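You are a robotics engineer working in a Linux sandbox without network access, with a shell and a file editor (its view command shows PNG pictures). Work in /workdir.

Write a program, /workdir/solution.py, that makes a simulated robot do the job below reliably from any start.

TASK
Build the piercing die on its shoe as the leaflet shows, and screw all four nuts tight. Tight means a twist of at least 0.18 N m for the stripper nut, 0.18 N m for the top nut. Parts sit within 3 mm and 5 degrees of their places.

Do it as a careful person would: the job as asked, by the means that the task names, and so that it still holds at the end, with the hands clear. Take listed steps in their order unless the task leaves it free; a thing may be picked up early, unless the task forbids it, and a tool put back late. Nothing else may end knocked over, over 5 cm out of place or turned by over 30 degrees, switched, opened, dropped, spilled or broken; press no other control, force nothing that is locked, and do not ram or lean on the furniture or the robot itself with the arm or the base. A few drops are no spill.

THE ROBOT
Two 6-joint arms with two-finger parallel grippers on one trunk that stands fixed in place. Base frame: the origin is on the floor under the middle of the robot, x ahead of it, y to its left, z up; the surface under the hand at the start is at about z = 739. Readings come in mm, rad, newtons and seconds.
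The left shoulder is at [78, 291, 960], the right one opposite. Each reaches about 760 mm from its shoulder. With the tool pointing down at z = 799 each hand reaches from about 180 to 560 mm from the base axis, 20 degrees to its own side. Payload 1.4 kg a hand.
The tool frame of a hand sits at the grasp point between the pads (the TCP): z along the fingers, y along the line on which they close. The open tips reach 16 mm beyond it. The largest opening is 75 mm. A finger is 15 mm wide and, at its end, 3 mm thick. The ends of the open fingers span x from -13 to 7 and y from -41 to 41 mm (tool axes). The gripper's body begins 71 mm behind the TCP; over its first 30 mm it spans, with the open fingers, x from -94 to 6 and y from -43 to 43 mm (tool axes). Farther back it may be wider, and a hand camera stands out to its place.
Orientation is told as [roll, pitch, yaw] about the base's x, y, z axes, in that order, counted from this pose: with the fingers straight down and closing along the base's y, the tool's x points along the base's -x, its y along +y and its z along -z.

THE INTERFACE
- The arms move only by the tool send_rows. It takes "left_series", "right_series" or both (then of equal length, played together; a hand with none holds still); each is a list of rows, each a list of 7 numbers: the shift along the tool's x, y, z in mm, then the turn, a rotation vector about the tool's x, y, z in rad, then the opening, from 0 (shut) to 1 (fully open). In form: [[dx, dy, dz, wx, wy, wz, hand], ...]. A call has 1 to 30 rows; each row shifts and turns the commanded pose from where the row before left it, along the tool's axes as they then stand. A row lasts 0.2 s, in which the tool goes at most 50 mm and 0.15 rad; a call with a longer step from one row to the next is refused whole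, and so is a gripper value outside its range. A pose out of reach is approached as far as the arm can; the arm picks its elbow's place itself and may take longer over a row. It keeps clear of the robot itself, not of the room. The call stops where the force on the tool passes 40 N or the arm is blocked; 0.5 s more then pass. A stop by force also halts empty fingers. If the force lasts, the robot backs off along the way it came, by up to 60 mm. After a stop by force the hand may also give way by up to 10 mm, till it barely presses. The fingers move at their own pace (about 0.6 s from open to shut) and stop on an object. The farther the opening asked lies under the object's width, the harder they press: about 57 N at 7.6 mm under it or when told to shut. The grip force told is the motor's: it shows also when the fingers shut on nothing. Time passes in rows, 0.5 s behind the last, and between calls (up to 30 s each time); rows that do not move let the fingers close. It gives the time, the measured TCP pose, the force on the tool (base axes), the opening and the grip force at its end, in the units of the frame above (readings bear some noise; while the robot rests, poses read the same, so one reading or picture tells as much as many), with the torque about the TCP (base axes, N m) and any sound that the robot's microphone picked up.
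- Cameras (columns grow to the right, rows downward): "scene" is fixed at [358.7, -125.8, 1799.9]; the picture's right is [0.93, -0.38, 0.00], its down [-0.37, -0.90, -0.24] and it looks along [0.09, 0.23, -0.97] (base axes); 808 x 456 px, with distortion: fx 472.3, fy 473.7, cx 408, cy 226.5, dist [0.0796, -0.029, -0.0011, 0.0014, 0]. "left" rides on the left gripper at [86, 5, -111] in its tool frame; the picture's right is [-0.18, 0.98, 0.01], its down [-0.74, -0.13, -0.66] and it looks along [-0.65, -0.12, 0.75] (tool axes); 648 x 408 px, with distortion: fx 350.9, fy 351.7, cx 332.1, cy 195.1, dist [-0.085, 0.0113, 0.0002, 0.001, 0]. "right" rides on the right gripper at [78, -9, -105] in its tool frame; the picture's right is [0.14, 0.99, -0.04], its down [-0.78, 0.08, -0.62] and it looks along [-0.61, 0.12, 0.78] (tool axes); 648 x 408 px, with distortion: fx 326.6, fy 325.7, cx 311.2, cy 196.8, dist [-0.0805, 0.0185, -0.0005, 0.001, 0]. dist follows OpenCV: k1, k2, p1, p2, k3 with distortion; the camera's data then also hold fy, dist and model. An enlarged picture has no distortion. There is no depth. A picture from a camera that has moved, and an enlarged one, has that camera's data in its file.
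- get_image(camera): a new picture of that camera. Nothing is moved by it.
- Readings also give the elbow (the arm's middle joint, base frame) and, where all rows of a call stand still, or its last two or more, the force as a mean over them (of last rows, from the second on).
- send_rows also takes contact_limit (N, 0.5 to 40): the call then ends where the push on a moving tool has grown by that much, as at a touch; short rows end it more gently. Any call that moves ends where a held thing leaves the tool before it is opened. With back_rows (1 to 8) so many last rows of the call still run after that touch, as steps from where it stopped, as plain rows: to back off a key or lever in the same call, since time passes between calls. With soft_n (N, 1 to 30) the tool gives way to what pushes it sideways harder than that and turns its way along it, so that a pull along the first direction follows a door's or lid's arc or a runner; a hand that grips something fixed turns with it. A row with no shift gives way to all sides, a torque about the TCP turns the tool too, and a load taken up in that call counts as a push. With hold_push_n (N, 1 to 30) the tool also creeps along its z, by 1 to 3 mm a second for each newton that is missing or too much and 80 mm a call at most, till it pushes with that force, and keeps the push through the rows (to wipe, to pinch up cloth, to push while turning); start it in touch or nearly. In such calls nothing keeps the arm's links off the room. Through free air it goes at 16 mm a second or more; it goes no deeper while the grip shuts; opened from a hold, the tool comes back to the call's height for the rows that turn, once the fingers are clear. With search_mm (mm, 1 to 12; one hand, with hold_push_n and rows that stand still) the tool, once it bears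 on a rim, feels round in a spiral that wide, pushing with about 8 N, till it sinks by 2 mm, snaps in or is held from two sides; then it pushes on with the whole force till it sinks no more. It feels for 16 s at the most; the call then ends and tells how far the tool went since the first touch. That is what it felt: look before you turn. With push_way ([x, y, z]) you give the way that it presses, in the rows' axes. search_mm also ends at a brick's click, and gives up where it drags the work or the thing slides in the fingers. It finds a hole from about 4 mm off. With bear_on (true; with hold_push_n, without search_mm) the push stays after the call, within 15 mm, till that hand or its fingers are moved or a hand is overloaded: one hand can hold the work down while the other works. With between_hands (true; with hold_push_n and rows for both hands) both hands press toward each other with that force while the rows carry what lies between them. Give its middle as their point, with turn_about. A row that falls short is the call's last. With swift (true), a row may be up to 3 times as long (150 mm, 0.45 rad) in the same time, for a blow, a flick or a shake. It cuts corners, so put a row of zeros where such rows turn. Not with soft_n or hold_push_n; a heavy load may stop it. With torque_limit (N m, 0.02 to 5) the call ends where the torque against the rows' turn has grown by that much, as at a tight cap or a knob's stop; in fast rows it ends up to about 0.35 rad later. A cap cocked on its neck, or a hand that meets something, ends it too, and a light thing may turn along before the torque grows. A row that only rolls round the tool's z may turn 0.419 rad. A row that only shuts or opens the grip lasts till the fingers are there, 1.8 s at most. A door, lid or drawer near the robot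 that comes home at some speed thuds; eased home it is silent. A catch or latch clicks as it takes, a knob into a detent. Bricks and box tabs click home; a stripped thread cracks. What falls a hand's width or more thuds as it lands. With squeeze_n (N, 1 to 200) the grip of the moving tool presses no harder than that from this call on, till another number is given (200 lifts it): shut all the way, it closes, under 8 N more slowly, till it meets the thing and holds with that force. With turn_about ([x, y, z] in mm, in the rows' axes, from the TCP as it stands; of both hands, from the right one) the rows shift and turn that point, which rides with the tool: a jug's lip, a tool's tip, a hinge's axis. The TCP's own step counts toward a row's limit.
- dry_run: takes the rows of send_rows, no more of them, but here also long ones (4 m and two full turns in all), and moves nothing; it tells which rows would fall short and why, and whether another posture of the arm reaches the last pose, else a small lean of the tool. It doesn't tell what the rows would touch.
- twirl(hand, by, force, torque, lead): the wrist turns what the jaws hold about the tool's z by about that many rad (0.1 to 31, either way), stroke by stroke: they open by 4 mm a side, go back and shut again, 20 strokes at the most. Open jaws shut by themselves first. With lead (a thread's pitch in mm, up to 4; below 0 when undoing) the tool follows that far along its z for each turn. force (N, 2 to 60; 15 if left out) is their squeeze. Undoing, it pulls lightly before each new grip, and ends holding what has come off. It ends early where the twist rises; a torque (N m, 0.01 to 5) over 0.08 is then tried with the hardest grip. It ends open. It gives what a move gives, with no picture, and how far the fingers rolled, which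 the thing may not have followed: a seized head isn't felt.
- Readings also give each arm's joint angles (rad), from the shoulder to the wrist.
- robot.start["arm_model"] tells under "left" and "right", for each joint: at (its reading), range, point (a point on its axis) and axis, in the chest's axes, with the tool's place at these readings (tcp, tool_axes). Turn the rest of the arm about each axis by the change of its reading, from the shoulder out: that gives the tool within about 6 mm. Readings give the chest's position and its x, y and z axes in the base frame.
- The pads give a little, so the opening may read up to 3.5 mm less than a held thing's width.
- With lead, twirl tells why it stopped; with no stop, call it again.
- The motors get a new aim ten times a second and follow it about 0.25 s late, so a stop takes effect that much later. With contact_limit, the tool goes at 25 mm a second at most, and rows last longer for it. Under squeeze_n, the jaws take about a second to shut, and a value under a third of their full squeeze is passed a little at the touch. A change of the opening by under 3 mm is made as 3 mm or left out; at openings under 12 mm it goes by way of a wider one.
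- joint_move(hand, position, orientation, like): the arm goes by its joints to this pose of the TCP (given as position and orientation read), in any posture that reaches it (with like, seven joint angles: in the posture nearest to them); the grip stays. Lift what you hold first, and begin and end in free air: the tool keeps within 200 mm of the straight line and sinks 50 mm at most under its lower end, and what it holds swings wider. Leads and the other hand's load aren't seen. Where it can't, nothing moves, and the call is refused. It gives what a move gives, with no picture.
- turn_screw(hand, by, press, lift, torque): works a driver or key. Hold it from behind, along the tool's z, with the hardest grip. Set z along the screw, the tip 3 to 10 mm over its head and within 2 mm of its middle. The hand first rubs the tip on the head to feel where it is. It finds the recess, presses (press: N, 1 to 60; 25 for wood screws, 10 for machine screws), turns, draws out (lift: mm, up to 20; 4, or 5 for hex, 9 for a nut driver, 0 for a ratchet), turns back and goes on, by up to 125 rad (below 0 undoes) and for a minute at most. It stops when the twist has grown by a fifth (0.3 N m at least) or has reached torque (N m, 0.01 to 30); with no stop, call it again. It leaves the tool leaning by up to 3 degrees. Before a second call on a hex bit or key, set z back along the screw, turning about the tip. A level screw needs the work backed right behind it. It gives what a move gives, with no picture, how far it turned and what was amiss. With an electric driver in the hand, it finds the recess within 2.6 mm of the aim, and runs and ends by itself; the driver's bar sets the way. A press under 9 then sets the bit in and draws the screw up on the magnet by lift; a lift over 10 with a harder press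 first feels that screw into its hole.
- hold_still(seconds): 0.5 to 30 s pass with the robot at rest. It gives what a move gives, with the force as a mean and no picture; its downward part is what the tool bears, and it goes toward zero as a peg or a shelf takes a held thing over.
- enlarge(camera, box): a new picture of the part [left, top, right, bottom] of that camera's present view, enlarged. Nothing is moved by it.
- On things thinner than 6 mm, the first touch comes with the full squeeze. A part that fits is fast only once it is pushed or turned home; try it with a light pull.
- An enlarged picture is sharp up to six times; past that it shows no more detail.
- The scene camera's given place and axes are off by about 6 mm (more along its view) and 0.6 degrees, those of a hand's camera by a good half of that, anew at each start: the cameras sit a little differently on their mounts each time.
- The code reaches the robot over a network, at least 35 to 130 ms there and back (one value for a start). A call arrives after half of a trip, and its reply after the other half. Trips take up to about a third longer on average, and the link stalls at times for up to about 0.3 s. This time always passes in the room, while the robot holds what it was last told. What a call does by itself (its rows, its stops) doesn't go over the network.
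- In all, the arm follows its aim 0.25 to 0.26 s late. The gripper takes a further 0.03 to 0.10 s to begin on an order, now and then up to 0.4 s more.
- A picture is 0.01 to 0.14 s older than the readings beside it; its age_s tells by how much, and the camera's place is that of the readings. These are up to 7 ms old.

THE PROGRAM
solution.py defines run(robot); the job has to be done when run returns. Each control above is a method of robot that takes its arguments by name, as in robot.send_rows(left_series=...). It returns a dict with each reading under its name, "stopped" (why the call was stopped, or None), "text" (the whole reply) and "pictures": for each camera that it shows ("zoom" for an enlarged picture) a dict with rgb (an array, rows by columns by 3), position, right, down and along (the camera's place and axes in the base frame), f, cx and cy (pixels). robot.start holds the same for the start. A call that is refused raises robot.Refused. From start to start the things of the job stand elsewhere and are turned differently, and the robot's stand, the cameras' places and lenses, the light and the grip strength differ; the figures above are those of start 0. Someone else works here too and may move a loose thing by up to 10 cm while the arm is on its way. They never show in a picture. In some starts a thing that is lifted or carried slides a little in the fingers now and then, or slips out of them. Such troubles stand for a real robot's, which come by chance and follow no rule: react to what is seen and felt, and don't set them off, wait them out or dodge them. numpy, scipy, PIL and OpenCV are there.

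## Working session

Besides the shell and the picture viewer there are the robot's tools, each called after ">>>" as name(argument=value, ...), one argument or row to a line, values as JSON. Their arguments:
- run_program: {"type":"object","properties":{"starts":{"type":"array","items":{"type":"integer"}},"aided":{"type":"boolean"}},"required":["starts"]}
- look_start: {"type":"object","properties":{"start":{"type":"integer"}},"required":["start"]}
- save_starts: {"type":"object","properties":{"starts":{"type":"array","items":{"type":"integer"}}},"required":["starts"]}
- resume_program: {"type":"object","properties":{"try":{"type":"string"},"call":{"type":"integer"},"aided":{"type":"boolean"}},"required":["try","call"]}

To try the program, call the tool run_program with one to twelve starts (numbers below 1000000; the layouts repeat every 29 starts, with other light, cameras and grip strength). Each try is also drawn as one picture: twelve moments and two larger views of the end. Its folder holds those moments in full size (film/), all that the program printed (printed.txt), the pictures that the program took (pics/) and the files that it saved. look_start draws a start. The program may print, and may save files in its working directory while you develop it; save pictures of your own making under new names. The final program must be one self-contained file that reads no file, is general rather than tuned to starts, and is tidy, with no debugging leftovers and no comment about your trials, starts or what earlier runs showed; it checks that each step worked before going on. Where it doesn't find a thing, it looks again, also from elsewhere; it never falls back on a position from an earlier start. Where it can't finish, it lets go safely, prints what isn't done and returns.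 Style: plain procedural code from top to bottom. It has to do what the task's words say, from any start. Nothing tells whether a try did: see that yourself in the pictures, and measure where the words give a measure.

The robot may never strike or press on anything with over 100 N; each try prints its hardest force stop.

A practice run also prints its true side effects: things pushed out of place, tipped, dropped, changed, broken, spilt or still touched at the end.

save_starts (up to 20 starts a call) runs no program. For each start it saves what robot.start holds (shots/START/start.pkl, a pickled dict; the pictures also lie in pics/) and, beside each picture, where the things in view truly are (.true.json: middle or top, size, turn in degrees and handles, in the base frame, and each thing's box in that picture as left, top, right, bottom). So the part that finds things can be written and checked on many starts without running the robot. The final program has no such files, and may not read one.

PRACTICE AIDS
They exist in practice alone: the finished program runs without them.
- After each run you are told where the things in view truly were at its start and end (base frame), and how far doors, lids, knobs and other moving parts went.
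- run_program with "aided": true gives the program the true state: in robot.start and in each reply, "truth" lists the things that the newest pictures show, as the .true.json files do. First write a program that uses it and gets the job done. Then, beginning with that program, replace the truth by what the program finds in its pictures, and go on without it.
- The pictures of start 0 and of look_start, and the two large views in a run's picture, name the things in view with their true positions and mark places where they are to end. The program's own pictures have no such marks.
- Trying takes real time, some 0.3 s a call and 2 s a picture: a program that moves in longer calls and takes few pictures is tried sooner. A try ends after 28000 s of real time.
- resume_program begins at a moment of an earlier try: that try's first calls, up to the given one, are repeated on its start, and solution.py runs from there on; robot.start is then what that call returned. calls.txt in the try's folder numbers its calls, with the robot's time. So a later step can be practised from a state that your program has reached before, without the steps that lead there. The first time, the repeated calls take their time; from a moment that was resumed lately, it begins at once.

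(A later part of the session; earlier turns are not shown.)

```bash
cd /workdir && python3 dev/sh.py 2 038_start3 313 317 318 319 320 326 && cat src/40_vision.py
```

```text
# ------------------------------------------------------------------ seeing

def camera_pose(picture):
    return frame(picture['position'], np.array([picture['right'], picture['down'], picture['along']]).T)


def make_view(picture, arm=None):
    """A picture without distortion, with the camera's true pose."""
    lens = np.array([[picture['f'], 0, picture['cx']], [0, picture.get('fy', picture['f']), picture['cy']], [0, 0, 1.]])
    rgb = picture['rgb']
    if 'dist' in picture:
        maps = cv2.initUndistortRectifyMap(lens, np.array(picture['dist'], float), None, lens, rgb.shape[1::-1], cv2.CV_32FC1)
        rgb = cv2.remap(rgb, *maps, cv2.INTER_CUBIC, borderMode=cv2.BORDER_REPLICATE)
    view = Record(rgb=rgb, lens=lens, pose=camera_pose(picture), tool=None, grey=np.ones(3), levels={})
    if arm:
        view.tool, view.opening, view.grey = arm.pose, arm.opening, np.median(arm.greys, 0)
        view.pose = arm.pose @ arm.mount @ inverse(arm.reading @ arm.told_mount) @ view.pose
    view.pose[:3, :3] = rotation(rotation_vector(view.pose))
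    return view


def smoothed(view, blur):
    if blur not in view.levels:
        view.levels[blur] = cv2.GaussianBlur(view.rgb.astype(np.float32), (0, 0), .7 * blur)
    return view.levels[blur]


def pixels(lens, points):
    return points[..., :2] / points[..., 2:] * np.diag(lens)[:2] + lens[:2, 2]


def sample(image, places):
    return cv2.remap(image, places.astype(np.float32), None, cv2.INTER_LINEAR, borderMode=cv2.BORDER_REPLICATE)


def whole_view(arm):
    return make_view(world.robot.get_image(camera=arm.hand)['pictures'][arm.hand], arm)


def look(arm, points):
    """An enlarged view of these points from the hand's camera; the whole picture if they are out of it."""
    height, width = arm.picture_size
    seen = carry(inverse(arm.pose @ arm.mount), points)
    seen[:, 2] = np.maximum(seen[:, 2], 5)
    spread = np.minimum((seen[:, :2] ** 2).sum(1) / seen[:, 2] ** 2, 1.5)
    seen[:, :2] *= (1 + arm.distortion[0] * spread + arm.distortion[1] * spread ** 2)[:, None]
    places = pixels(arm.lens, seen)
    middle = (places.min(0) + places.max(0)) / 2
    half = np.maximum(places.max(0) - middle, [width / 9, height / 9])
    box = np.clip(np.r_[middle - half, middle + half], 0, [width, height] * 2).astype(int)
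    if min(box[2:] - box[:2]) < 30:
        return whole_view(arm)
    return make_view(world.robot.enlarge(camera=arm.hand, box=box.tolist())['pictures']['zoom'], arm)


def red_outline(view, distance):
    """The view with only the redness left and the gaps closed between the coils of a spring at that distance."""
    red, green, blue = (smoothed(view, 2) / view.grey).transpose(2, 0, 1)
    redness = np.clip((red - np.maximum(green, blue) - 1.5 * np.maximum(green - blue, 0)) / (red + green + blue + 20) - .04, 0, .12)
    gap = 2 * int(2.2 * view.lens[0, 0] / distance) + 1
    closed = cv2.morphologyEx((1600 * redness).astype(np.uint8), cv2.MORPH_CLOSE, cv2.getStructuringElement(cv2.MORPH_ELLIPSE, (gap, gap)))
    return Record(**{**vars(view), 'rgb': np.dstack([closed] * 3), 'levels': {}})


def prepared(view, kind, distance):
    """The view made fit for finding the edges of a thing at that distance, without a spring's coils or a nut's knurls."""
    if SHAPES[kind].material == 'red':
        return red_outline(view, distance)
    shrink = distance / view.lens[0, 0] / .7
    if not kind.endswith('nut') or shrink > .9:
        return view
    lens = view.lens * [[shrink], [shrink], [1]] + np.outer([1, 1, 0], UP) * (shrink - 1) / 2
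    rgb = cv2.resize(view.rgb, None, fx=shrink, fy=shrink, interpolation=cv2.INTER_AREA)
    return Record(**{**vars(view), 'rgb': rgb, 'lens': lens, 'levels': {}})


def look_at(arm, thing, points):
    view = look(arm, points)
    return prepared(view, thing.kind, length(middle_of(thing) - view.pose[:3, 3]))


def outline(x, y, long, wide, radius, z, step):
    """Points round a rounded rectangle, anticlockwise, and the outline's direction at each."""
    points, ways = [], []
    count = max(3, round(radius * np.pi / 2 / step))
    for quarter, signs in enumerate(((1, 1), (-1, 1), (-1, -1), (1, -1))):
        centre = np.array([x + signs[0] * (long - radius), y + signs[1] * (wide - radius), z])
        angles = (quarter + (np.arange(count) + .5) / count) * np.pi / 2
        side = 2 * ((long, wide)[quarter % 2] - radius)
        straight = round(side / step / 1.5)
        along = np.r_[np.zeros(count), (np.arange(straight) + .5) / max(straight, 1) * side]
        angles = np.r_[angles, np.full(straight, (quarter + 1) * np.pi / 2)]
        ways.append(np.stack([-np.sin(angles), np.cos(angles), 0 * angles], 1))
        points.append(centre + radius * np.stack([np.cos(angles), np.sin(angles), 0 * angles], 1) + along[:, None] * ways[-1])
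    return np.vstack(points), np.vstack(ways)


PRISM_FACES = np.array([[np.cos(a), np.sin(a), 0] for a in np.arange(16) * np.pi / 8] + [UP, -UP])


def solid_hull(solid, grow):
    x, y, long, wide, radius, foot, top, chamfer = solid
    sides = PRISM_FACES[:16, :2]
    return PRISM_FACES, np.r_[sides @ [x, y] + abs(sides) @ [long - radius, wide - radius] + .98 * radius, top, -foot] + grow


def hand_hulls(opening):
    hulls = [(np.vstack([np.eye(3), -np.eye(3)]), np.array([9, 62, -61, 95, 62, 120.]))]
    for side in (1, -1):
        for (z0, front0, thick0), (z1, front1, thick1) in zip(FINGER[:3], FINGER[1:]):
            slope, taper = (front1 - front0) / (z1 - z0), (thick1 - thick0) / (z1 - z0)
            faces = np.array([[1, 0, 0], [-1, 0, slope], [0, -side, 0], [0, side, -taper], UP, -UP])
            limits = np.array([FINGER_BACK, slope * z0 - front0, -opening / 2, opening / 2 + thick0 - taper * z0, z0, -z1])
            hulls.append((faces, limits + length(faces)))
    return hulls


def hidden(points, eye, hulls):
    """Which points have one of the convex hulls between them and the eye."""
    covered = np.zeros(len(points), bool)
    for faces, limits in hulls:
        rates = (eye - points) @ faces.T
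        rates[abs(rates) < 1e-9] = 1e-9
        reach = (limits - points @ faces.T) / rates
        covered |= np.where(rates < 0, reach, 0).max(1, initial=0) < np.where(rates > 0, reach, 1).min(1, initial=1)
    return covered


def model_edges(form, eye, step):
    """Points on the edges of a shape that an eye sees, with the edges' directions, at nominal size."""
    parts = []
    for x, y, long, wide, radius, foot, top, chamfer in form.solids:
        points, ways = outline(x, y, long, wide, radius, foot, step)
        outward = np.cross(ways, UP)
        facing = (unit(eye - points) * outward).sum(1) > .1
        if form.plain:
            rim = points + (top - chamfer) * UP
            rim += chamfer * (UP - outward) * (((eye - rim) * (UP + outward)).sum(1) < 0)[:, None]
            upper, lower = facing != (eye[2] > top), facing != (eye[2] < foot)
            parts.append((rim[upper], ways[upper]))
        else:
            lower = facing | (eye[2] < foot)
            parts.append(outline(x, y, long - chamfer, wide - chamfer, radius - chamfer, top, step))
        parts.append((points[lower], ways[lower]))
        heights = np.arange(foot + step / 2, top - chamfer, step)
        for corner in {(sx * (long - radius), sy * (wide - radius)) for sx in (1, -1) for sy in (1, -1)}:
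            sight = eye[:2] - [x, y] - corner
            for side in (1, -1) if length(sight) > 1.5 * radius else ():
                angle = np.arctan2(sight[1], sight[0]) + side * np.arccos(radius / length(sight))
                outward = np.array([np.cos(angle), np.sin(angle)])
                if min(outward * corner) > -1e-6:
                    parts.append((np.r_[radius * outward + corner + [x, y], 0] + np.outer(heights, UP), np.outer(0 * heights + side, UP)))
    for x, y, diameter, z in form.holes:
        points, ways = outline(x, y, diameter / 2, diameter / 2, diameter / 2, z if eye[2] > 0 else 0, .7 * step)
        parts.append((points, -ways))
    points, ways = (np.vstack(group) for group in zip(*parts))
    seen = ~hidden(points, eye, [solid_hull(solid, -.15) for solid in form.solids])
    points[:, 2] += form.pitch * (np.arctan2(points[:, 1], points[:, 0]) / (2 * np.pi) % 1 - points[:, 2] / form.top)
    return points[seen], ways[seen]


def in_sight(view, points, others=()):
    """Which points lie in the picture, with neither the fingers nor other things before them."""
    height, width = view.rgb.shape[:2]
    eye = view.pose[:3, 3]
    seen = carry(inverse(view.pose), points)
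    places = pixels(view.lens, seen)
    clear = (seen[:, 2] > 10) & (places > 4).all(1) & (places < [width - 5, height - 5]).all(1)
    blinds = [] if view.tool is None else [(view.tool, hand_hulls(view.opening))]
    middle = points.mean(0)
    spread = length(points - middle).max() / length(middle - eye)
    for other in others:
        size = np.hypot(other.shape.radius, other.shape.top / 2) * world.scale
        sight = middle_of(other) - eye
        if length(unit(sight) - unit(middle - eye)) < spread + size / length(sight):
            blinds.append((other.pose, [solid_hull(solid, .8) for solid in solids_of(other)]))
    for pose, hulls in blinds:
        back = inverse(pose)
        ends = points if pose is view.tool else points + 3 * unit(eye - points)     # a thing is not hidden by what it stands on
        clear[clear] = ~hidden(carry(back, ends[clear]), carry(back, eye), hulls)
    return clear


def visible_edges(view, thing, pose, others, step):
    """Points on the edges that a view shows of a thing, and their directions. Where little of the shoe shows, parts on it help."""
    points, ways = model_edges(thing.shape, carry(inverse(pose), view.pose[:3, 3]) / world.scale, step)
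    points = points * world.scale
    clear = in_sight(view, carry(pose, points), others)
    points, ways = points[clear], ways[clear]
    if thing is world.shoe and len(points) * step < 300:
        for part in fitted('stripper plate') + fitted('guide pillar'):
            more, along = visible_edges(view, part, part.pose, obstacles(part), step)
            points, ways = np.vstack([points, carry(part.seat, more)]), np.vstack([ways, along @ part.seat[:3, :3].T])
    return points, ways


def edge_pixels(view, pose, points, ways):
    """Where edge points fall in the picture, and the edges' normals there."""
    relative = inverse(view.pose) @ pose
    places = pixels(view.lens, carry(relative, points))
    along = unit(pixels(view.lens, carry(relative, points + .01 * ways)) - places)
    return places, along[:, ::-1] * [-1, 1]


def edge_shift(view, thing, pose):
    """How far, in mm, the edges that a view shows of a thing would move if it had another pose."""
    edges = visible_edges(view, thing, thing.pose, obstacles(thing), 2)
    (before, normals), (after, _) = edge_pixels(view, thing.pose, *edges), edge_pixels(view, pose, *edges)
    return abs(((after - before) * normals).sum(1)).max(initial=0) * length(middle_of(thing) - view.pose[:3, 3]) / view.lens[0, 0]


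def colours_of(view, thing):
    """The colours just inside a thing's edges, without glints."""
    places, normals = edge_pixels(view, thing.pose, *visible_edges(view, thing, thing.pose, [], 2))
    if len(places) < 20:
        return None
    per_mm = view.lens[0, 0] / length(thing.pose[:3, 3] - view.pose[:3, 3])
    colours = sample(smoothed(view, 1), (places - 2.5 * per_mm * normals)[None])[0]
    return colours[colours.max(1) <= max(235, np.percentile(colours.max(1), 20))]


def crossings(view, places, normals, reach):
    """Edges of the picture along each normal within reach (pixels): their offsets and how clear they are."""
    blur = int(np.clip(round(reach / 7), 1, 4))
    steps = np.arange(-np.ceil(reach / blur) - 1.5, np.ceil(reach / blur) + 1.6, .5) * blur
    lines = places[:, None] + steps[None, :, None] * normals[:, None]
    aside = normals[:, None, ::-1] * [blur, -blur]
    before, on, after = (sample(smoothed(view, blur), lines + side * aside) for side in (-1, 0, 1))
    profile = (before + on + after) / 3
    slope = length(profile[:, 2:] - profile[:, :-2])
    low, middle, high = slope[:, :-2], slope[:, 1:-1], slope[:, 2:]
    peak = (middle > low) & (middle >= high)
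    offsets = steps[2:-2] + peak * blur * .25 * (low - high) / np.minimum(low - 2 * middle + high, -1e-6)
    doubt = (1.5 + .05 * profile[:, 2:-2].mean(2)) ** 2 + 1.5 * length(after - before)[:, 2:-2] ** 2
    return offsets, peak * middle ** 2 / (middle ** 2 + doubt) * np.sqrt(middle / (middle.max(1, keepdims=True) + 1e-6))


def fit_edges(views, edges_in, pose, spread, reaches, expected, about, circular=False):
    """Draws a model's edges onto those of the pictures, from coarse to fine reaches (mm).

    spread is the uncertainty of the expected pose: shift and turn along the axes of the frame about.
    Gives the pose, the share of the edges that were found, their number and the pose's covariance.
    """
    mount = inverse(about) @ expected
    axes = mount[:3, :3]
    root = np.block([[axes, np.cross(mount[:3, 3], axes.T).T], [0 * axes, axes]]) / np.array(spread)[:, None]
    prior = root.T @ root
    prior[5, 5] += 1e8 * circular
    for reach in reaches:
        found = []
        for view in views:
            points, ways = edges_in(view, pose)
            if len(points) > 5:
                places, normals = edge_pixels(view, pose, points, ways)
                per_mm = view.lens[0, 0] / length(carry(pose, points.mean(0)) - view.pose[:3, 3])
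                span = max(2.5, reach * per_mm)
                found.append((view, points, places, normals, per_mm, span, *crossings(view, places, normals, span)))
        if not found:
            return Record(pose=expected, share=0., count=0, covariance=np.linalg.inv(prior))
        for narrow in np.geomspace(2, 6, 4):
            error = inverse(expected) @ pose
            matrix, vector = prior.copy(), -prior @ np.r_[error[:3, 3], rotation_vector(error)]
            support = []
            for view, points, places, normals, per_mm, span, offsets, clarity in found:
                relative = inverse(view.pose) @ pose
                seen = carry(relative, points)
                misses = offsets - ((pixels(view.lens, seen) - places) * normals).sum(1)[:, None]
                weights = clarity * np.exp(-.5 * (misses / max(.5, span / narrow)) ** 2)
                total = weights.sum(1)
                slopes = normals * np.diag(view.lens)[:2]
                slopes = np.c_[slopes, -(slopes * seen[:, :2]).sum(1) / seen[:, 2]] / seen[:, 2:] @ relative[:3, :3]
                jacobian = np.c_[slopes, np.cross(points, slopes)]
                trust = total / (total + .15) / (.4 ** 2 + (.2 * per_mm) ** 2 + (.5 * span / narrow) ** 2)
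                matrix += jacobian.T @ (jacobian * trust[:, None])
                vector += jacobian.T @ (trust * (weights * misses).sum(1) / (total + 1e-9))
                support.append(np.minimum(1.5 * total, 1))
            step = np.linalg.solve(matrix, vector)
            pose = pose @ frame(step[:3], rotation(step[3:]))
    support = np.concatenate(support)
    return Record(pose=pose, share=support.mean(), count=len(support), covariance=np.linalg.inv(matrix))


def fit_thing(views, thing, spread, reaches=(3, 1.5, .8), start=None, about=None):
    """Fits a thing's pose; spread counts along the base's axes at the thing's foot unless another frame is given."""
    others = obstacles(thing)
    step = 1.5 if thing.shape.radius < 30 else 2.5
    start, about = thing.pose if start is None else start, frame(thing.pose[:3, 3]) if about is None else about
    turns, reaches = (np.arange(10) * np.pi / 5, (6, 3, 1.3)) if thing.shape.pitch else ([0], reaches)
    edges_in = lambda view, pose: visible_edges(view, thing, pose, others, step)
    fits = [fit_edges(views, edges_in, start @ turn, spread, reaches, thing.pose @ turn, about, thing.shape.circular)
            for turn in (upright((0, 0, 0), yaw) for yaw in turns)]
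    found = max(fits, key=lambda fit: fit.share)
    if thing.shape.circular:
        found.pose = found.pose @ upright((0, 0, 0), -yaw_of(inverse(thing.pose) @ found.pose))
    return found


def edge_field(image):
    """The direction of the picture's edges as a doubled angle, of length 1 where they are clear."""
    across, down = (cv2.Sobel(image, cv2.CV_32F, *order, scale=1 / 8) for order in ((1, 0), (0, 1)))
    xx, yy, xy = ((a * b).sum(2) for a, b in ((across, across), (down, down), (across, down)))
    return np.dstack([xx - yy, 2 * xy]) / (xx + yy + (1.5 + .05 * image.mean(2)) ** 2)[..., None]


def doubled(normals):
    return np.stack([normals[:, 0] ** 2 - normals[:, 1] ** 2, 2 * normals[:, 0] * normals[:, 1]], 1).astype(np.float32)


def search_picture(view, thing, reach, rolls=(0,), depths=(1,), grain=None):
    """The pose, shifted across the line of sight by up to reach, at which a thing's edges match best."""
    grain = grain or (.5 if thing.shape.radius < 30 else .8)
    eye = view.pose[:3, 3]
    sight = middle_of(thing) - eye
    shrink = min(1., length(sight) / view.lens[0, 0] / grain)
    small = cv2.resize(view.rgb, None, fx=shrink, fy=shrink, interpolation=cv2.INTER_AREA).astype(np.float32)
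    span = int(reach * shrink * view.lens[0, 0] / length(sight)) + 1
    field = cv2.GaussianBlur(edge_field(cv2.GaussianBlur(small, (0, 0), .6)), (0, 0), 1)
    field = np.pad(field, ((2 * span,) * 2, (2 * span,) * 2, (0, 0)))
    points, ways = visible_edges(view, thing, thing.pose, obstacles(thing), 3 * grain)
    best, best_pose = 0, thing.pose
    for roll in rolls:
        for depth in depths:
            pose = shifted(turned(thing.pose, roll * unit(sight), eye), (depth - 1) * sight)
            places, normals = edge_pixels(view, pose, points, ways)
            scores = np.zeros((2 * span + 1,) * 2, np.float32)
            for (column, row), way in zip(((places + .5) * shrink).astype(int) + span, doubled(normals)):
                if 0 <= column < small.shape[1] + 2 * span and 0 <= row < small.shape[0] + 2 * span:
                    scores += field[row:row + 2 * span + 1, column:column + 2 * span + 1] @ way
            if scores.max() > best:
                offset = (np.array(np.unravel_index(scores.argmax(), scores.shape))[::-1] - span) / shrink
                ray = view.pose[:3, :3].T @ sight
                ray = view.pose[:3, :3] @ (ray / ray[2] + np.r_[offset / view.lens[0, 0], 0])
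                best, best_pose = scores.max(), turned(pose, np.cross(unit(sight), unit(ray)), eye)
    return best_pose
```

View /workdir/tmp/a.png

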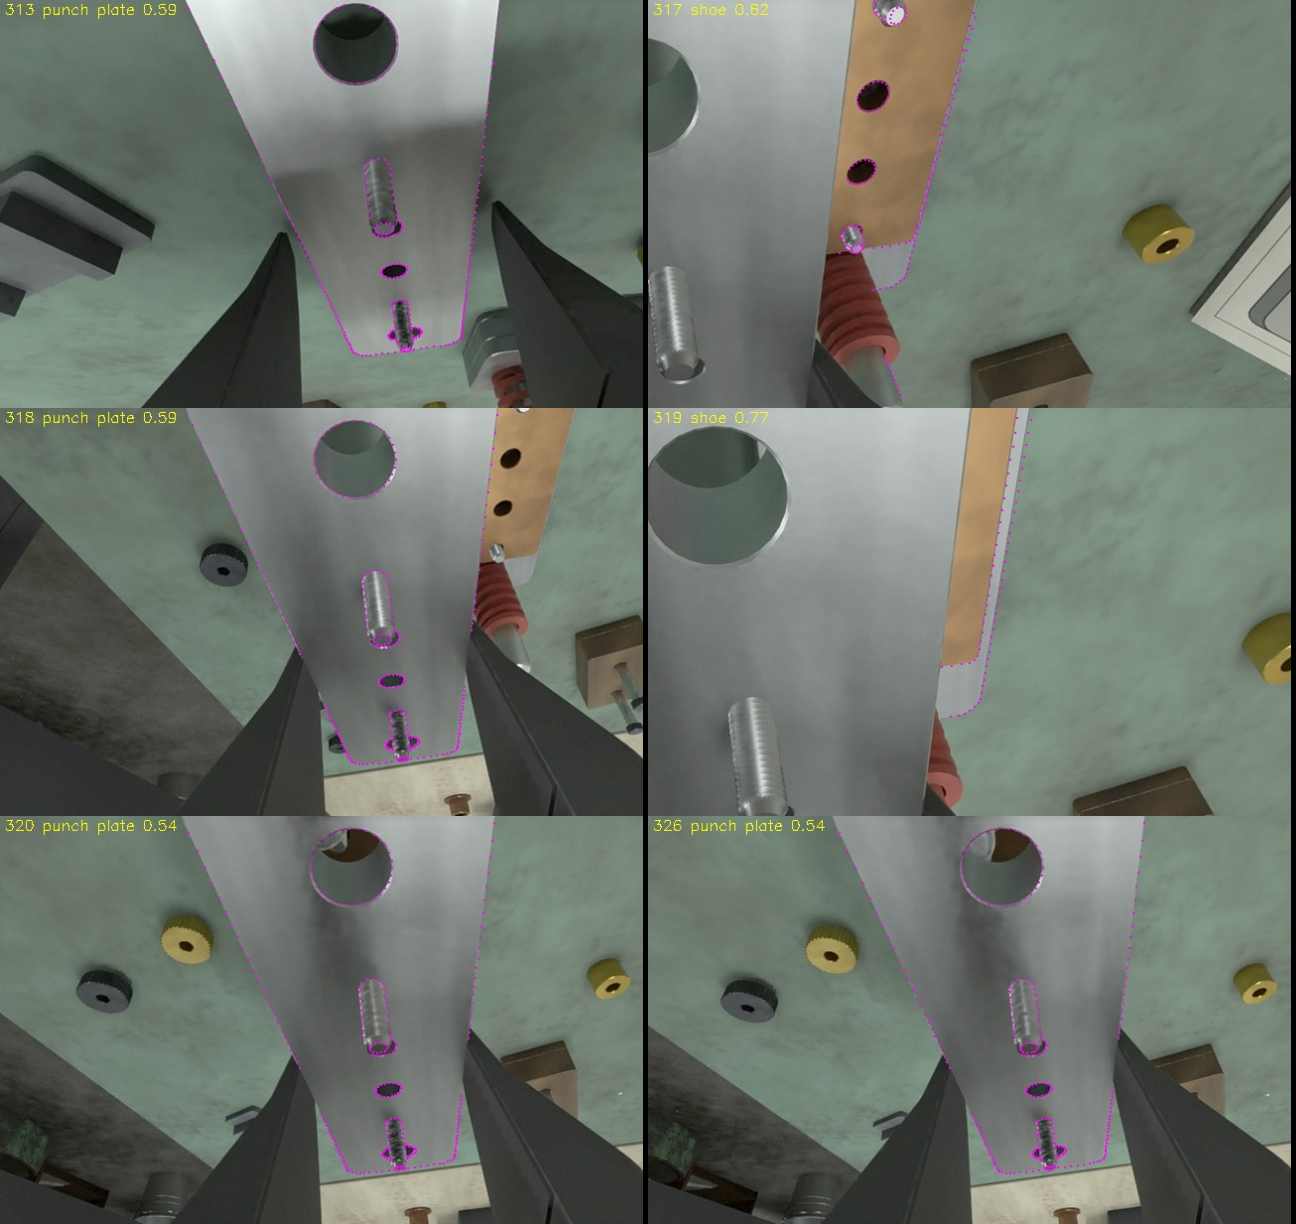

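```bash
cd /workdir && for s in 0 1 2 3 6 8 9 12 13 16 18 19; do echo "== $s"; grep -h CALIB runs/038_start$s/log.txt | tail -2 | cut -c1-80; awk '/FIT punch plate/{f=1} /DONE punch plate/{f=0} f' runs/038_start$s/log.txt | grep -E "GRIP|miss \[.*push 0.0|WORK|fit .* shoe" | awk '/fit .* shoe/{if($1!=p)print;p=$1;next}1' | cut -c1-170 | head -9; done
```

```text
== 0
[36 50] CALIB left True 13 off [ 0.   -0.21  0.76 -1.73  0.26  1.91] mount [ 6.6
[69 94] CALIB right True 26 off [-0.11  0.19  0.62 -0.11 -1.92  0.86] mount [ 5.
[394 550] GRIP punch plate(631,140,0.0 y121 l0) left cost 6.43 take (609,171,771 y-9 t25) give (342,17,771 y50 t25)
[414 579] GRIP punch plate(380,20,1.2 y-180 l0) left cost 2.67 take (383,20,756 y0 t10) give (531,73,827 y84 t10)
[426 593]    fit [276] shoe share 0.73 186 d [ 0.64  0.4   1.57 -0.34  0.59  0.01]
[429 596]    fit [280] shoe share 0.72 116 d [-1.29 -1.71 -0.74 -0.34  0.92 -0.29]
[431 599]   miss [ -1.4   2.3 -34.4   0.4   0.2  -0. ] axis [ -1.7   0.7 -30.7] push 0.0 ERR [-2.1  0.6 -0.7] tilt 1
[438 608]   WORK True 9
[443 616]    fit [284] shoe share 0.5 196 d [ 2.15  1.91  0.42 -0.15 -0.3   0.17]
== 1
[36 53] CALIB left True 13 off [-0.   -0.06  0.67 -1.4   2.28 -0.32] mount [-6.7
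[69 100] CALIB right True 26 off [-0.67  1.63 -1.87  5.04 -1.49 -1.84] mount [ 6
[383 580] GRIP punch plate(603,-7,-0.0 y105 l0) right cost 5.36 take (607,-45,781 y25 t35) give (358,15,781 y100 t35)
[405 619] GRIP punch plate(319,19,-1.1 y-179 l0) left cost 1.11 take (321,19,764 y1 t5) give (478,26,838 y80 t5)
[421 644]    fit [272] shoe share 0.74 193 d [-1.   -1.18  3.02 -0.3   0.55  0.37]
[424 647]    fit [276] shoe share 0.73 98 d [-1.69 -1.36 -1.59  0.15  0.63 -0.24]
[426 651]   miss [  0.1   0.9 -30.2   0.1  -0.1  -0.1] axis [ -0.1   0.1 -28.6] push 0.0 ERR [-0.4  0.2  1.3] tilt 1
[433 660]   WORK True 9
[438 669]    fit [280] shoe share 0.55 191 d [ 2.96  2.06 -0.69  0.66 -0.3   0.52]
== 2
[38 55] CALIB left True 13 off [-0.    0.11  1.14 -1.05 -0.55 -0.51] mount [-1.3
[71 102] CALIB right True 26 off [-0.11 -0.04  1.07  0.73 -2.04 -0.48] mount [-2
[437 623] GRIP punch plate(637,-99,-0.0 y107 l0) right cost 5.34 take (643,-137,771 y17 t35) give (374,-118,771 y-0 t35)
[458 654] GRIP punch plate(379,-80,-0.1 y91 l0) right cost 1.02 take (379,-82,755 y91 t15) give (479,-51,831 y94 t15)
[473 673]    fit [306] shoe share 0.64 133 d [-0.95 -1.01  1.64 -0.16  0.75  0.18]
[476 676]    fit [310] shoe share 0.98 60 d [ 1.16 -0.7  -0.73  0.35  1.35 -0.17]
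[478 679]   miss [  1.2  -0.5 -29.2   0.1  -0.2  -0.3] axis [  1.1   0.1 -29.8] push 0.0 ERR [-2.7  1.7  1. ] tilt 1
[485 689]   WORK True 9
[490 696]    fit [314] shoe share 0.57 165 d [ 2.23  0.06 -0.35  0.6   0.36 -0.27]
== 3
[36 53] CALIB left True 13 off [-0.    1.02  4.18 -9.7  -2.43  1.46] mount [0.16
[69 100] CALIB right True 26 off [-1.58  1.31  0.43 -0.57  0.02  3.01] mount [ 4
[428 637] GRIP punch plate(599,-4,-0.0 y73 l0) right cost 8.57 take (584,-42,765 y23 t30) give (400,-103,765 y130 t30)
[449 673] GRIP punch plate(358,-100,0.9 y-180 l0) left cost 4.04 take (355,-100,749 y0 t20) give (502,31,822 y-96 t20)
[463 699]    fit [315] shoe share 0.62 142 d [ 2.85  0.15 -0.04 -0.27  0.5  -0.13]
[466 702]    fit [319] shoe share 0.77 34 d [-2.36 -0.08  0.14 -0.21  0.52 -0.16]
[468 706]   miss [  0.2   1.  -32.4   0.1  -0.   -0.1] axis [  0.1   0.  -33.2] push 0.0 ERR [-7.5  0.1  2.8] tilt 1
[492 737]   WORK False 26
[496 741]    fit [344] shoe share 0.66 134 d [ 0.93 -1.21  0.24 -0.22  0.59 -0.05]
[499 744]    fit [353] shoe share 0.82 53 d [-2.07 -0.96 -1.83 -0.31  1.44  0.07]
[501 748]   miss [ -0.9   0.2 -31.9  -0.    0.4   0.2] axis [ -0.9   0.1 -32. ] push 0.0 ERR [-10.8   1.    5.6] tilt 2
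== 6
[36 51] CALIB left True 13 off [-0.    0.12  0.62 -1.71 -1.01  2.09] mount [-3.0
[69 98] CALIB right True 26 off [-2.75  0.66  0.74  1.77  2.   -1.87] mount [ 4.
[416 627] GRIP punch plate(557,53,-0.0 y105 l0) left cost 2.99 take (556,56,752 y-75 t25) give (446,11,818 y-91 t25)
[431 651]    fit [265] shoe share 0.65 184 d [ 0.44 -3.08  3.25 -0.26  0.49 -0.36]
[434 654]    fit [274] shoe share 0.68 81 d [ 0.7   3.47 -0.39  0.07  0.22  0.28]
[436 658]   miss [  0.2   0.6 -29.6   0.1   0.1   0.3] axis [  0.2   0.  -29.9] push 0.0 ERR [-0.3 -0.5 -0.1] tilt 0
[443 667]   WORK True 9
[448 675]    fit [283] shoe share 0.52 190 d [ 1.02 -0.82 -0.67 -0.21 -0.4  -0.11]
== 8
[35 48] CALIB left True 13 off [-0.    0.4   0.29  0.69  2.32 -3.68] mount [ 2.5
[68 94] CALIB right True 26 off [ 0.43  0.32  0.46  0.54 -0.99 -2.11] mount [ 2.
[361 521] GRIP punch plate(606,179,-0.0 y73 l0) left cost 4.17 take (592,147,779 y-7 t25) give (355,-32,779 y40 t25)
[380 554] GRIP punch plate(338,-1,2.8 y121 l0) left cost 0.8 take (338,-1,766 y-59 t10) give (466,49,833 y-95 t10)
[392 569]    fit [265] shoe share 0.64 235 d [ 1.07  1.46  1.46 -0.28  0.39 -0.24]
[395 572]    fit [269] shoe share 0.66 150 d [-1.69 -0.68 -0.1  -0.12  0.85  0.2 ]
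[397 575]   miss [  0.4  -0.1 -29.9  -0.1   0.1   0. ] axis [  0.4  -0.1 -29.9] push 0.0 ERR [-0.8  0.   1. ] tilt 1
[405 585]   WORK True 10
[410 593]    fit [273] shoe share 0.59 180 d [ 3.12  0.62 -0.18 -0.26 -0.12  0.22]
== 9
[36 49] CALIB left True 13 off [-0.    0.17  0.83 -3.4   0.44  2.54] mount [ 5.3
[69 94] CALIB right True 26 off [-2.11  0.55  0.7   1.04  0.03  1.24] mount [-0.
[369 512] GRIP punch plate(584,38,-0.0 y67 l0) left cost 4.09 take (595,75,767 y-23 t30) give (499,105,767 y-90 t30)
[389 546] GRIP punch plate(459,101,-1.9 y-1 l0) left cost 0.65 take (459,101,748 y-1 t10) give (406,1,827 y1 t10)
[400 559]    fit [270] shoe share 0.76 65 d [-0.95  1.56  2.33 -0.23 -0.07  0.15]
[403 562]    fit [274] shoe share 0.77 41 d [-2.41  4.3   1.83 -0.11 -0.15 -0.32]
[405 565]   miss [ -1.1  -0.2 -32.4   0.   -0.1   0. ] axis [ -0.1  -0.3 -33.5] push 0.0 ERR [ 3.  -4.9 -3.9] tilt 0
[448 609]   WORK False 45
[452 613]    fit [301] shoe share 0.72 131 d [ 3.54 -4.43 -2.61 -0.27 -0.23  0.56]
[455 616]    fit [305] shoe share 0.89 80 d [-1.36 -1.4  -0.74 -0.39 -0.22 -0.1 ]
[457 619]   miss [ -1.    0.5 -32.5  -0.    0.4  -0. ] axis [  0.    0.4 -33.7] push 0.0 ERR [ 2.  -0.8 -0.8] tilt 1
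== 12
[36 49] CALIB left True 13 off [-0.    0.49  0.58 -0.54  0.67 -0.24] mount [ 0.8
[69 93] CALIB right True 26 off [-2.09  0.77  0.49  4.39  0.4  -0.55] mount [ 1.
[395 533] GRIP punch plate(646,-80,-0.0 y96 l0) right cost 6.2 take (644,-122,774 y26 t40) give (421,94,774 y110 t40)
[417 568] GRIP punch plate(381,99,-0.2 y-180 l0) right cost 1.12 take (379,99,758 y0 t15) give (404,-66,834 y98 t15)
[430 586]    fit [300] shoe share 0.76 177 d [ 1.05 -0.32  1.96  0.07  0.06 -0.04]
[433 588]    fit [304] shoe share 0.91 70 d [ 0.31 -0.04 -0.39  0.17  0.22  0.02]
[435 592]   miss [ -0.1  -2.1 -35.1   0.1  -0.1  -0.1] axis [ -0.4  -0.1 -36.8] push 0.0 ERR [-1.1  0.2 -0.4] tilt 0
[442 601]   WORK True 9
[447 608]    fit [308] shoe share 0.57 167 d [ 0.96 -0.   -0.91  0.96 -0.58 -0.03]
== 13
[37 53] CALIB left True 12 off [-0.    0.77 -2.06  6.4   0.78  0.85] mount [ 0.4
[70 98] CALIB right True 25 off [ 1.08 -0.05  0.22  1.3  -1.79  2.16] mount [ 6.
[422 638] GRIP punch plate(549,12,-0.0 y109 l0) left cost 4.74 take (547,16,758 y-71 t25) give (437,-37,835 y-63 t25)
[437 656]    fit [257] shoe share 0.51 108 d [-0.6  -2.49  2.63 -0.42 -0.23  0.11]
[440 659]    fit [261] shoe share 0.61 24 d [-5.37  3.97 -1.94 -0.02  0.03  0.61]
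[442 662]   miss [ -0.   -0.3 -33.1  -0.1  -0.2  -0. ] axis [ -0.1  -0.1 -32.9] push 0.0 ERR [ 8.1 -2.5 -1.5] tilt 0
[479 704]   WORK False 39
[483 708]    fit [284] shoe share 0.65 98 d [ 8.23 -4.56  0.68 -0.3   0.09 -0.2 ]
[486 711]    fit [288] shoe share 0.44 30 d [-4.17  0.21 -2.75 -0.08 -0.05  1.33]
[488 715]   miss [ -0.1   0.7 -34.4   0.1  -0.2   0.2] axis [  0.2   0.1 -34.8] push 0.0 ERR [4.1 0.4 1.8] tilt 0
[529 756]   WORK False 43
== 16
[36 49] CALIB left True 13 off [-0.    0.13  1.   -1.16  1.03 -3.81] mount [ 3.0
[69 94] CALIB right True 26 off [ 1.01  0.65  0.55 -3.67 -0.51 -0.86] mount [-2.
[376 519] GRIP punch plate(637,132,-0.0 y94 l0) left cost 5.68 take (630,170,776 y-16 t35) give (358,105,776 y-110 t35)
[396 548] GRIP punch plate(320,98,0.6 y-1 l0) left cost 1.79 take (320,98,761 y-1 t5) give (485,79,832 y-85 t5)
[411 569] GRIP punch plate(392,77,-0.0 y119 l0) left cost 1.33 take (391,79,761 y-61 t15) give (485,81,832 y-85 t15)
[422 583]    fit [285] shoe share 0.63 181 d [-0.12  0.32  1.5   0.24  0.35 -0.1 ]
[425 586]    fit [289] shoe share 0.58 118 d [-0.36 -0.64 -0.15  0.18  0.59  0.18]
[427 589]   miss [ -1.5   0.  -30.4   0.4   0.1   0.1] axis [ -1.5  -0.  -30.4] push 0.0 ERR [-0.8  0.2 -0.7] tilt 1
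[435 599]   WORK True 10
[440 606]    fit [293] shoe share 0.66 175 d [2.19 1.1  0.87 0.08 0.33 0.04]
== 18
[36 50] CALIB left True 13 off [-0.    0.29  0.37  0.24  2.46  1.82] mount [ 3.2
[69 94] CALIB right True 26 off [-0.14  0.23  0.69  1.03 -1.08 -0.13] mount [ 3.
[357 502] GRIP punch plate(570,-49,-0.0 y124 l0) right cost 7.39 take (588,-84,771 y54 t30) give (536,-99,771 y20 t30)
[377 527] GRIP punch plate(538,-61,-0.9 y90 l0) right cost 3.09 take (538,-64,754 y90 t20) give (448,-19,828 y90 t20)
[392 545]    fit [267] shoe share 0.61 142 d [-0.1   1.19  2.97  0.04  0.09 -0.06]
[395 547]    fit [271] shoe share 0.95 55 d [ 0.52 -3.27 -0.03  0.41  0.68 -0.33]
[397 551]   miss [  0.3  -1.1 -31.3  -0.1  -0.2  -0.1] axis [  0.2  -0.  -32.1] push 0.0 ERR [-0.6  4.3 -3.4] tilt 1
[408 564]   WORK True 13
[413 571]    fit [277] shoe share 0.7 173 d [ 1.85  4.32 -3.38  0.73 -0.19  0.32]
== 19
[34 46] CALIB left True 12 off [-0.    0.22 -0.94 -1.49 -1.53  1.88] mount [ 0.5
[67 92] CALIB right True 25 off [-2.65  0.59 -0.06  4.74 -1.05  2.94] mount [ 3.
[363 506] GRIP punch plate(478,143,0.0 y30 l0) left cost 0.38 take (478,143,759 y30 t5) give (289,167,828 y-30 t5)
[376 528]    fit [261] shoe share 0.71 178 d [ 3.43 -3.58 -0.37 -0.58 -0.41  0.04]
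[379 530]    fit [265] shoe share 0.69 161 d [-1.61  1.67  1.4  -0.57  0.76  0.78]
[381 534]   miss [  0.   -0.2 -30.2  -0.   -0.1  -0.1] axis [ -0.1  -0.1 -30.1] push 0.0 ERR [-0.4 -0.2 -2.8] tilt 1
[388 542]   WORK True 9
[393 550]    fit [269] shoe share 0.75 190 d [ 1.01  0.38 -2.12 -0.47 -0.24 -0.35]
```

```bash
cd /workdir && awk '/FIT headed punch/{f=1} f' runs/038_start8/log.txt | awk '/fit \[/{if($1!=p)print;p=$1;next}1' | cut -c1-150 | head -60
```

```text
[411 593] FIT headed punch 12
[411 593] GRIP headed punch(517,-136,7.7 y119 l0) right cost 3.91 take (512,-137,818 y19 t30) give (466,58,848 y45 t30)
[412 598]    travel left (270,430,974 y29 t9) miss [-0.7  2.4 -0.5  0.1  0.1  0.2]
[413 602]    travel right (512,-137,853 y19 t30) miss [-1.2 -0.4 -1.5  0.1  0.2 -0.2]
[414 602]    fit [277] headed punch share 0.8 91 d [-0.2   0.27  0.5  -0.   -0.    0.  ]
[416 605]    steer 2 [ 1.3 -0.7  1.1 -0.3 -0.4 -0.1]
[417 605]    fit [280] headed punch share 0.73 91 d [-0.88  0.32  0.74  0.    0.    0.  ]
[418 606]    steer 1 [-0.2  0.1 -0.   0.1  0.4  0.2]
[419 606]    fit [281] headed punch share 0.73 89 d [-0.75  0.65 -0.67  0.    0.    0.  ]
[419 606]    steer 0 [ 0.6 -0.6  0.6  0.1  0.4  0.2]
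[420 607]   gripped 10.8 of 12.39 headed punch(515,-135,8.3 y119 l0)
[422 610]    fit [282] headed punch share 0.84 96 d [ 2.08  0.93 -0.2   0.85 -1.9  -0.01]
[423 614]    travel right (467,59,916 y45 t28) miss [ 0.1  0.9  1.5  0.1 -0.2  0.2]
[424 614]    fit [283] punch plate share 0.83 227 d [-1.55 -1.23 -1.19  0.02  0.17 -0.44]
[425 614]    fit [286] headed punch share 0.8 96 d [ 0.27  0.24  0.04  0.07 -0.11 -0.  ]
[427 616]    fit [287] punch plate share 0.8 231 d [ 0.85 -0.97  0.58  0.06  0.05 -0.11]
[428 616]    fit [288] headed punch share 0.85 96 d [ 0.12 -0.16 -0.18 -0.04 -0.03  0.  ]
[428 616]   miss [ -0.9  -0.3 -54.2  -0.   -0.1   0.1] axis [ -0.4   0.3 -54.9] push 0.0 ERR [-1.1 -1.1  1.4] tilt 3
[430 618]    fit [289] punch plate share 0.74 229 d [-0.38  0.64 -1.22  0.07  0.1   0.05]
[431 618]    fit [290] headed punch share 0.72 98 d [-2.33 -2.44  0.73 -2.58  2.69 -0.01]
[431 618]   miss [  2.6   2.8 -50.4   2.5  -2.7   0.2] axis [  0.7   0.7 -47.6] push 4.54 ERR [-2.4 -1.9  1.7] tilt 8
[433 621]    fit [291] punch plate share 0.75 232 d [-0.09 -0.73  0.51  0.05  0.23 -0.11]
[434 621]    fit [292] headed punch share 0.14 98 d [ 1.78  2.03  0.81  1.01 -1.01 -0.01]
[434 621]   miss [ -3.4  -3.4 -47.5   0.7  -0.9   0.1] axis [ -1.4  -1.2 -50.2] push 5.75 ERR [ 4.6  4.3 -1.3] tilt 18
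[437 625]    fit [293] punch plate share 0.75 238 d [-0.13  0.39 -0.16  0.04  0.08  0.14]
[438 625]    fit [294] headed punch share 0.4 89 d [ 0.68  1.21  1.51  0.38 -0.08 -0.01]
[438 625]   miss [ -1.4  -2.7 -45.7   0.3  -0.8   0.1] axis [  0.6  -0.6 -48.3] push 2.75 ERR [ 7.8  7.5 -1. ] tilt 30
[441 629]    fit [295] punch plate share 0.77 244 d [-0.23  0.27  0.53 -0.   -0.03 -0.03]
[442 629]    fit [296] headed punch share 0.43 85 d [ 0.72  1.1   1.01  0.49 -0.1  -0.01]
[442 629]   miss [  1.3  -0.5 -43.8   0.2  -1.    0.1] axis [  1.   -0.9 -43.3] push 2.23 ERR [10.3  9.  -0.9] tilt 39
[447 639]    bear 5 8 13.67 over floor 3.28
[448 639]    fit [297] punch plate share 0.72 229 d [ 0.22 -1.45 -1.85 -0.04  0.12 -0.09]
[449 639]    fit [298] headed punch share 0.17 27 d [-0.81  0.48  0.47 -0.29  0.33  0.01]
[449 639]   miss [ 1.5 -3.2 -5.1 -0.2 -1.  -0. ] axis [ 2.4 -2.2 -6.3] push 13.67 ERR [ 16.1  16.5 -19.7] tilt 86
[451 642]    fit [299] punch plate share 0.75 228 d [ 0.46  0.35  1.37  0.06 -0.1   0.07]
[452 642]    fit [300] headed punch share 0.25 33 d [ 1.53 -1.31  0.43 -0.18  0.02  0.  ]
[452 642]   miss [ 2.4  4.6 -5.2  1.3 -1.5  0.4] axis [ 0.3  2.5 -2.5] push 5.97 ERR [ 16.6  13.5 -19.5] tilt 88
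[453 644]    bear 1 8 15.29 over floor 3.77
[454 644]    fit [301] punch plate share 0.72 232 d [-0.35  0.59 -1.48 -0.05  0.15  0.02]
[455 644]    fit [302] headed punch share 0.31 36 d [ 0.09  0.2   1.88 -0.66  0.22  0.01]
[455 644]   miss [ 1.2  3.1 -7.   1.6 -1.1  0.3] axis [-0.9  1.  -4.4] push 15.29 ERR [ 17.5  15.1 -17.8] tilt 88
[457 647]    fit [303] punch plate share 0.69 238 d [ 0.48 -0.85  1.19  0.13  0.04 -0.13]
[458 647]    fit [304] headed punch share 0.28 27 d [ 0.14  0.42  1.53 -0.04  0.39  0.  ]
[458 647]   miss [-1.8  0.1 -7.5  0.1 -0.6  0.2] axis [-1.   0.9 -8.5] push 7.87 ERR [ 19.2  17.4 -17.2] tilt 88
[459 649]    bear 1 8 18.62 over floor 4.99
[460 649]    fit [305] punch plate share 0.68 235 d [-0.43  0.86 -2.38 -0.03  0.34  0.14]
[461 649]    fit [306] headed punch share 0.28 33 d [ 1.07  0.21  1.1   0.21 -0.74 -0.01]
[461 649]   miss [-3.  -0.7 -8.4 -0.5  0.8  0.2] axis [ -1.3   1.2 -10.4] push 18.62 ERR [ 20.7  16.8 -16.4] tilt 88
[464 654]    fit [307] punch plate share 0.7 236 d [-0.19  1.31  3.17  0.11 -0.02  0.06]
[465 654]    fit [308] headed punch share 0.17 32 d [-0.18  0.43  0.68  0.07  0.16 -0.  ]
[465 654]   miss [-0.3  2.7 -8.9  0.9 -1.   0.4] axis [-1.5  1.5 -7.5] push 2.64 ERR [ 19.9  15.2 -16.8] tilt 90
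[466 656]    bear 1 8 17.18 over floor 6.65
[467 656]    fit [309] punch plate share 0.72 235 d [ 0.45 -0.91 -2.91  0.01  0.29 -0.05]
[468 656]    fit [310] headed punch share 0.2 36 d [-0.18  0.11  0.12  0.05 -0.04 -0.  ]
[468 656]   miss [-1.1  1.5 -9.5  0.6 -0.3  0.4] axis [-1.3  1.3 -9.2] push 17.18 ERR [ 19.3  17.2 -16.3] tilt 90
[471 660]    fit [311] punch plate share 0.71 237 d [-0.73  1.16  2.04  0.02  0.01  0.08]
[472 660]    fit [312] headed punch share 0.39 30 d [-0.08  0.34  0.15  0.28 -0.04  0.  ]
[472 660]   miss [-1.9  1.2 -9.3  0.8  0.   0.3] axis [-1.5  1.5 -9.6] push 8.2 ERR [ 20.   16.7 -16.5] tilt 90
[472 660]    bear 0 8 8.2 over floor 9.3
[473 660]    fit [313] punch plate share 0.73 236 d [-0.01 -0.01 -0.    0.01  0.05  0.  ]
```

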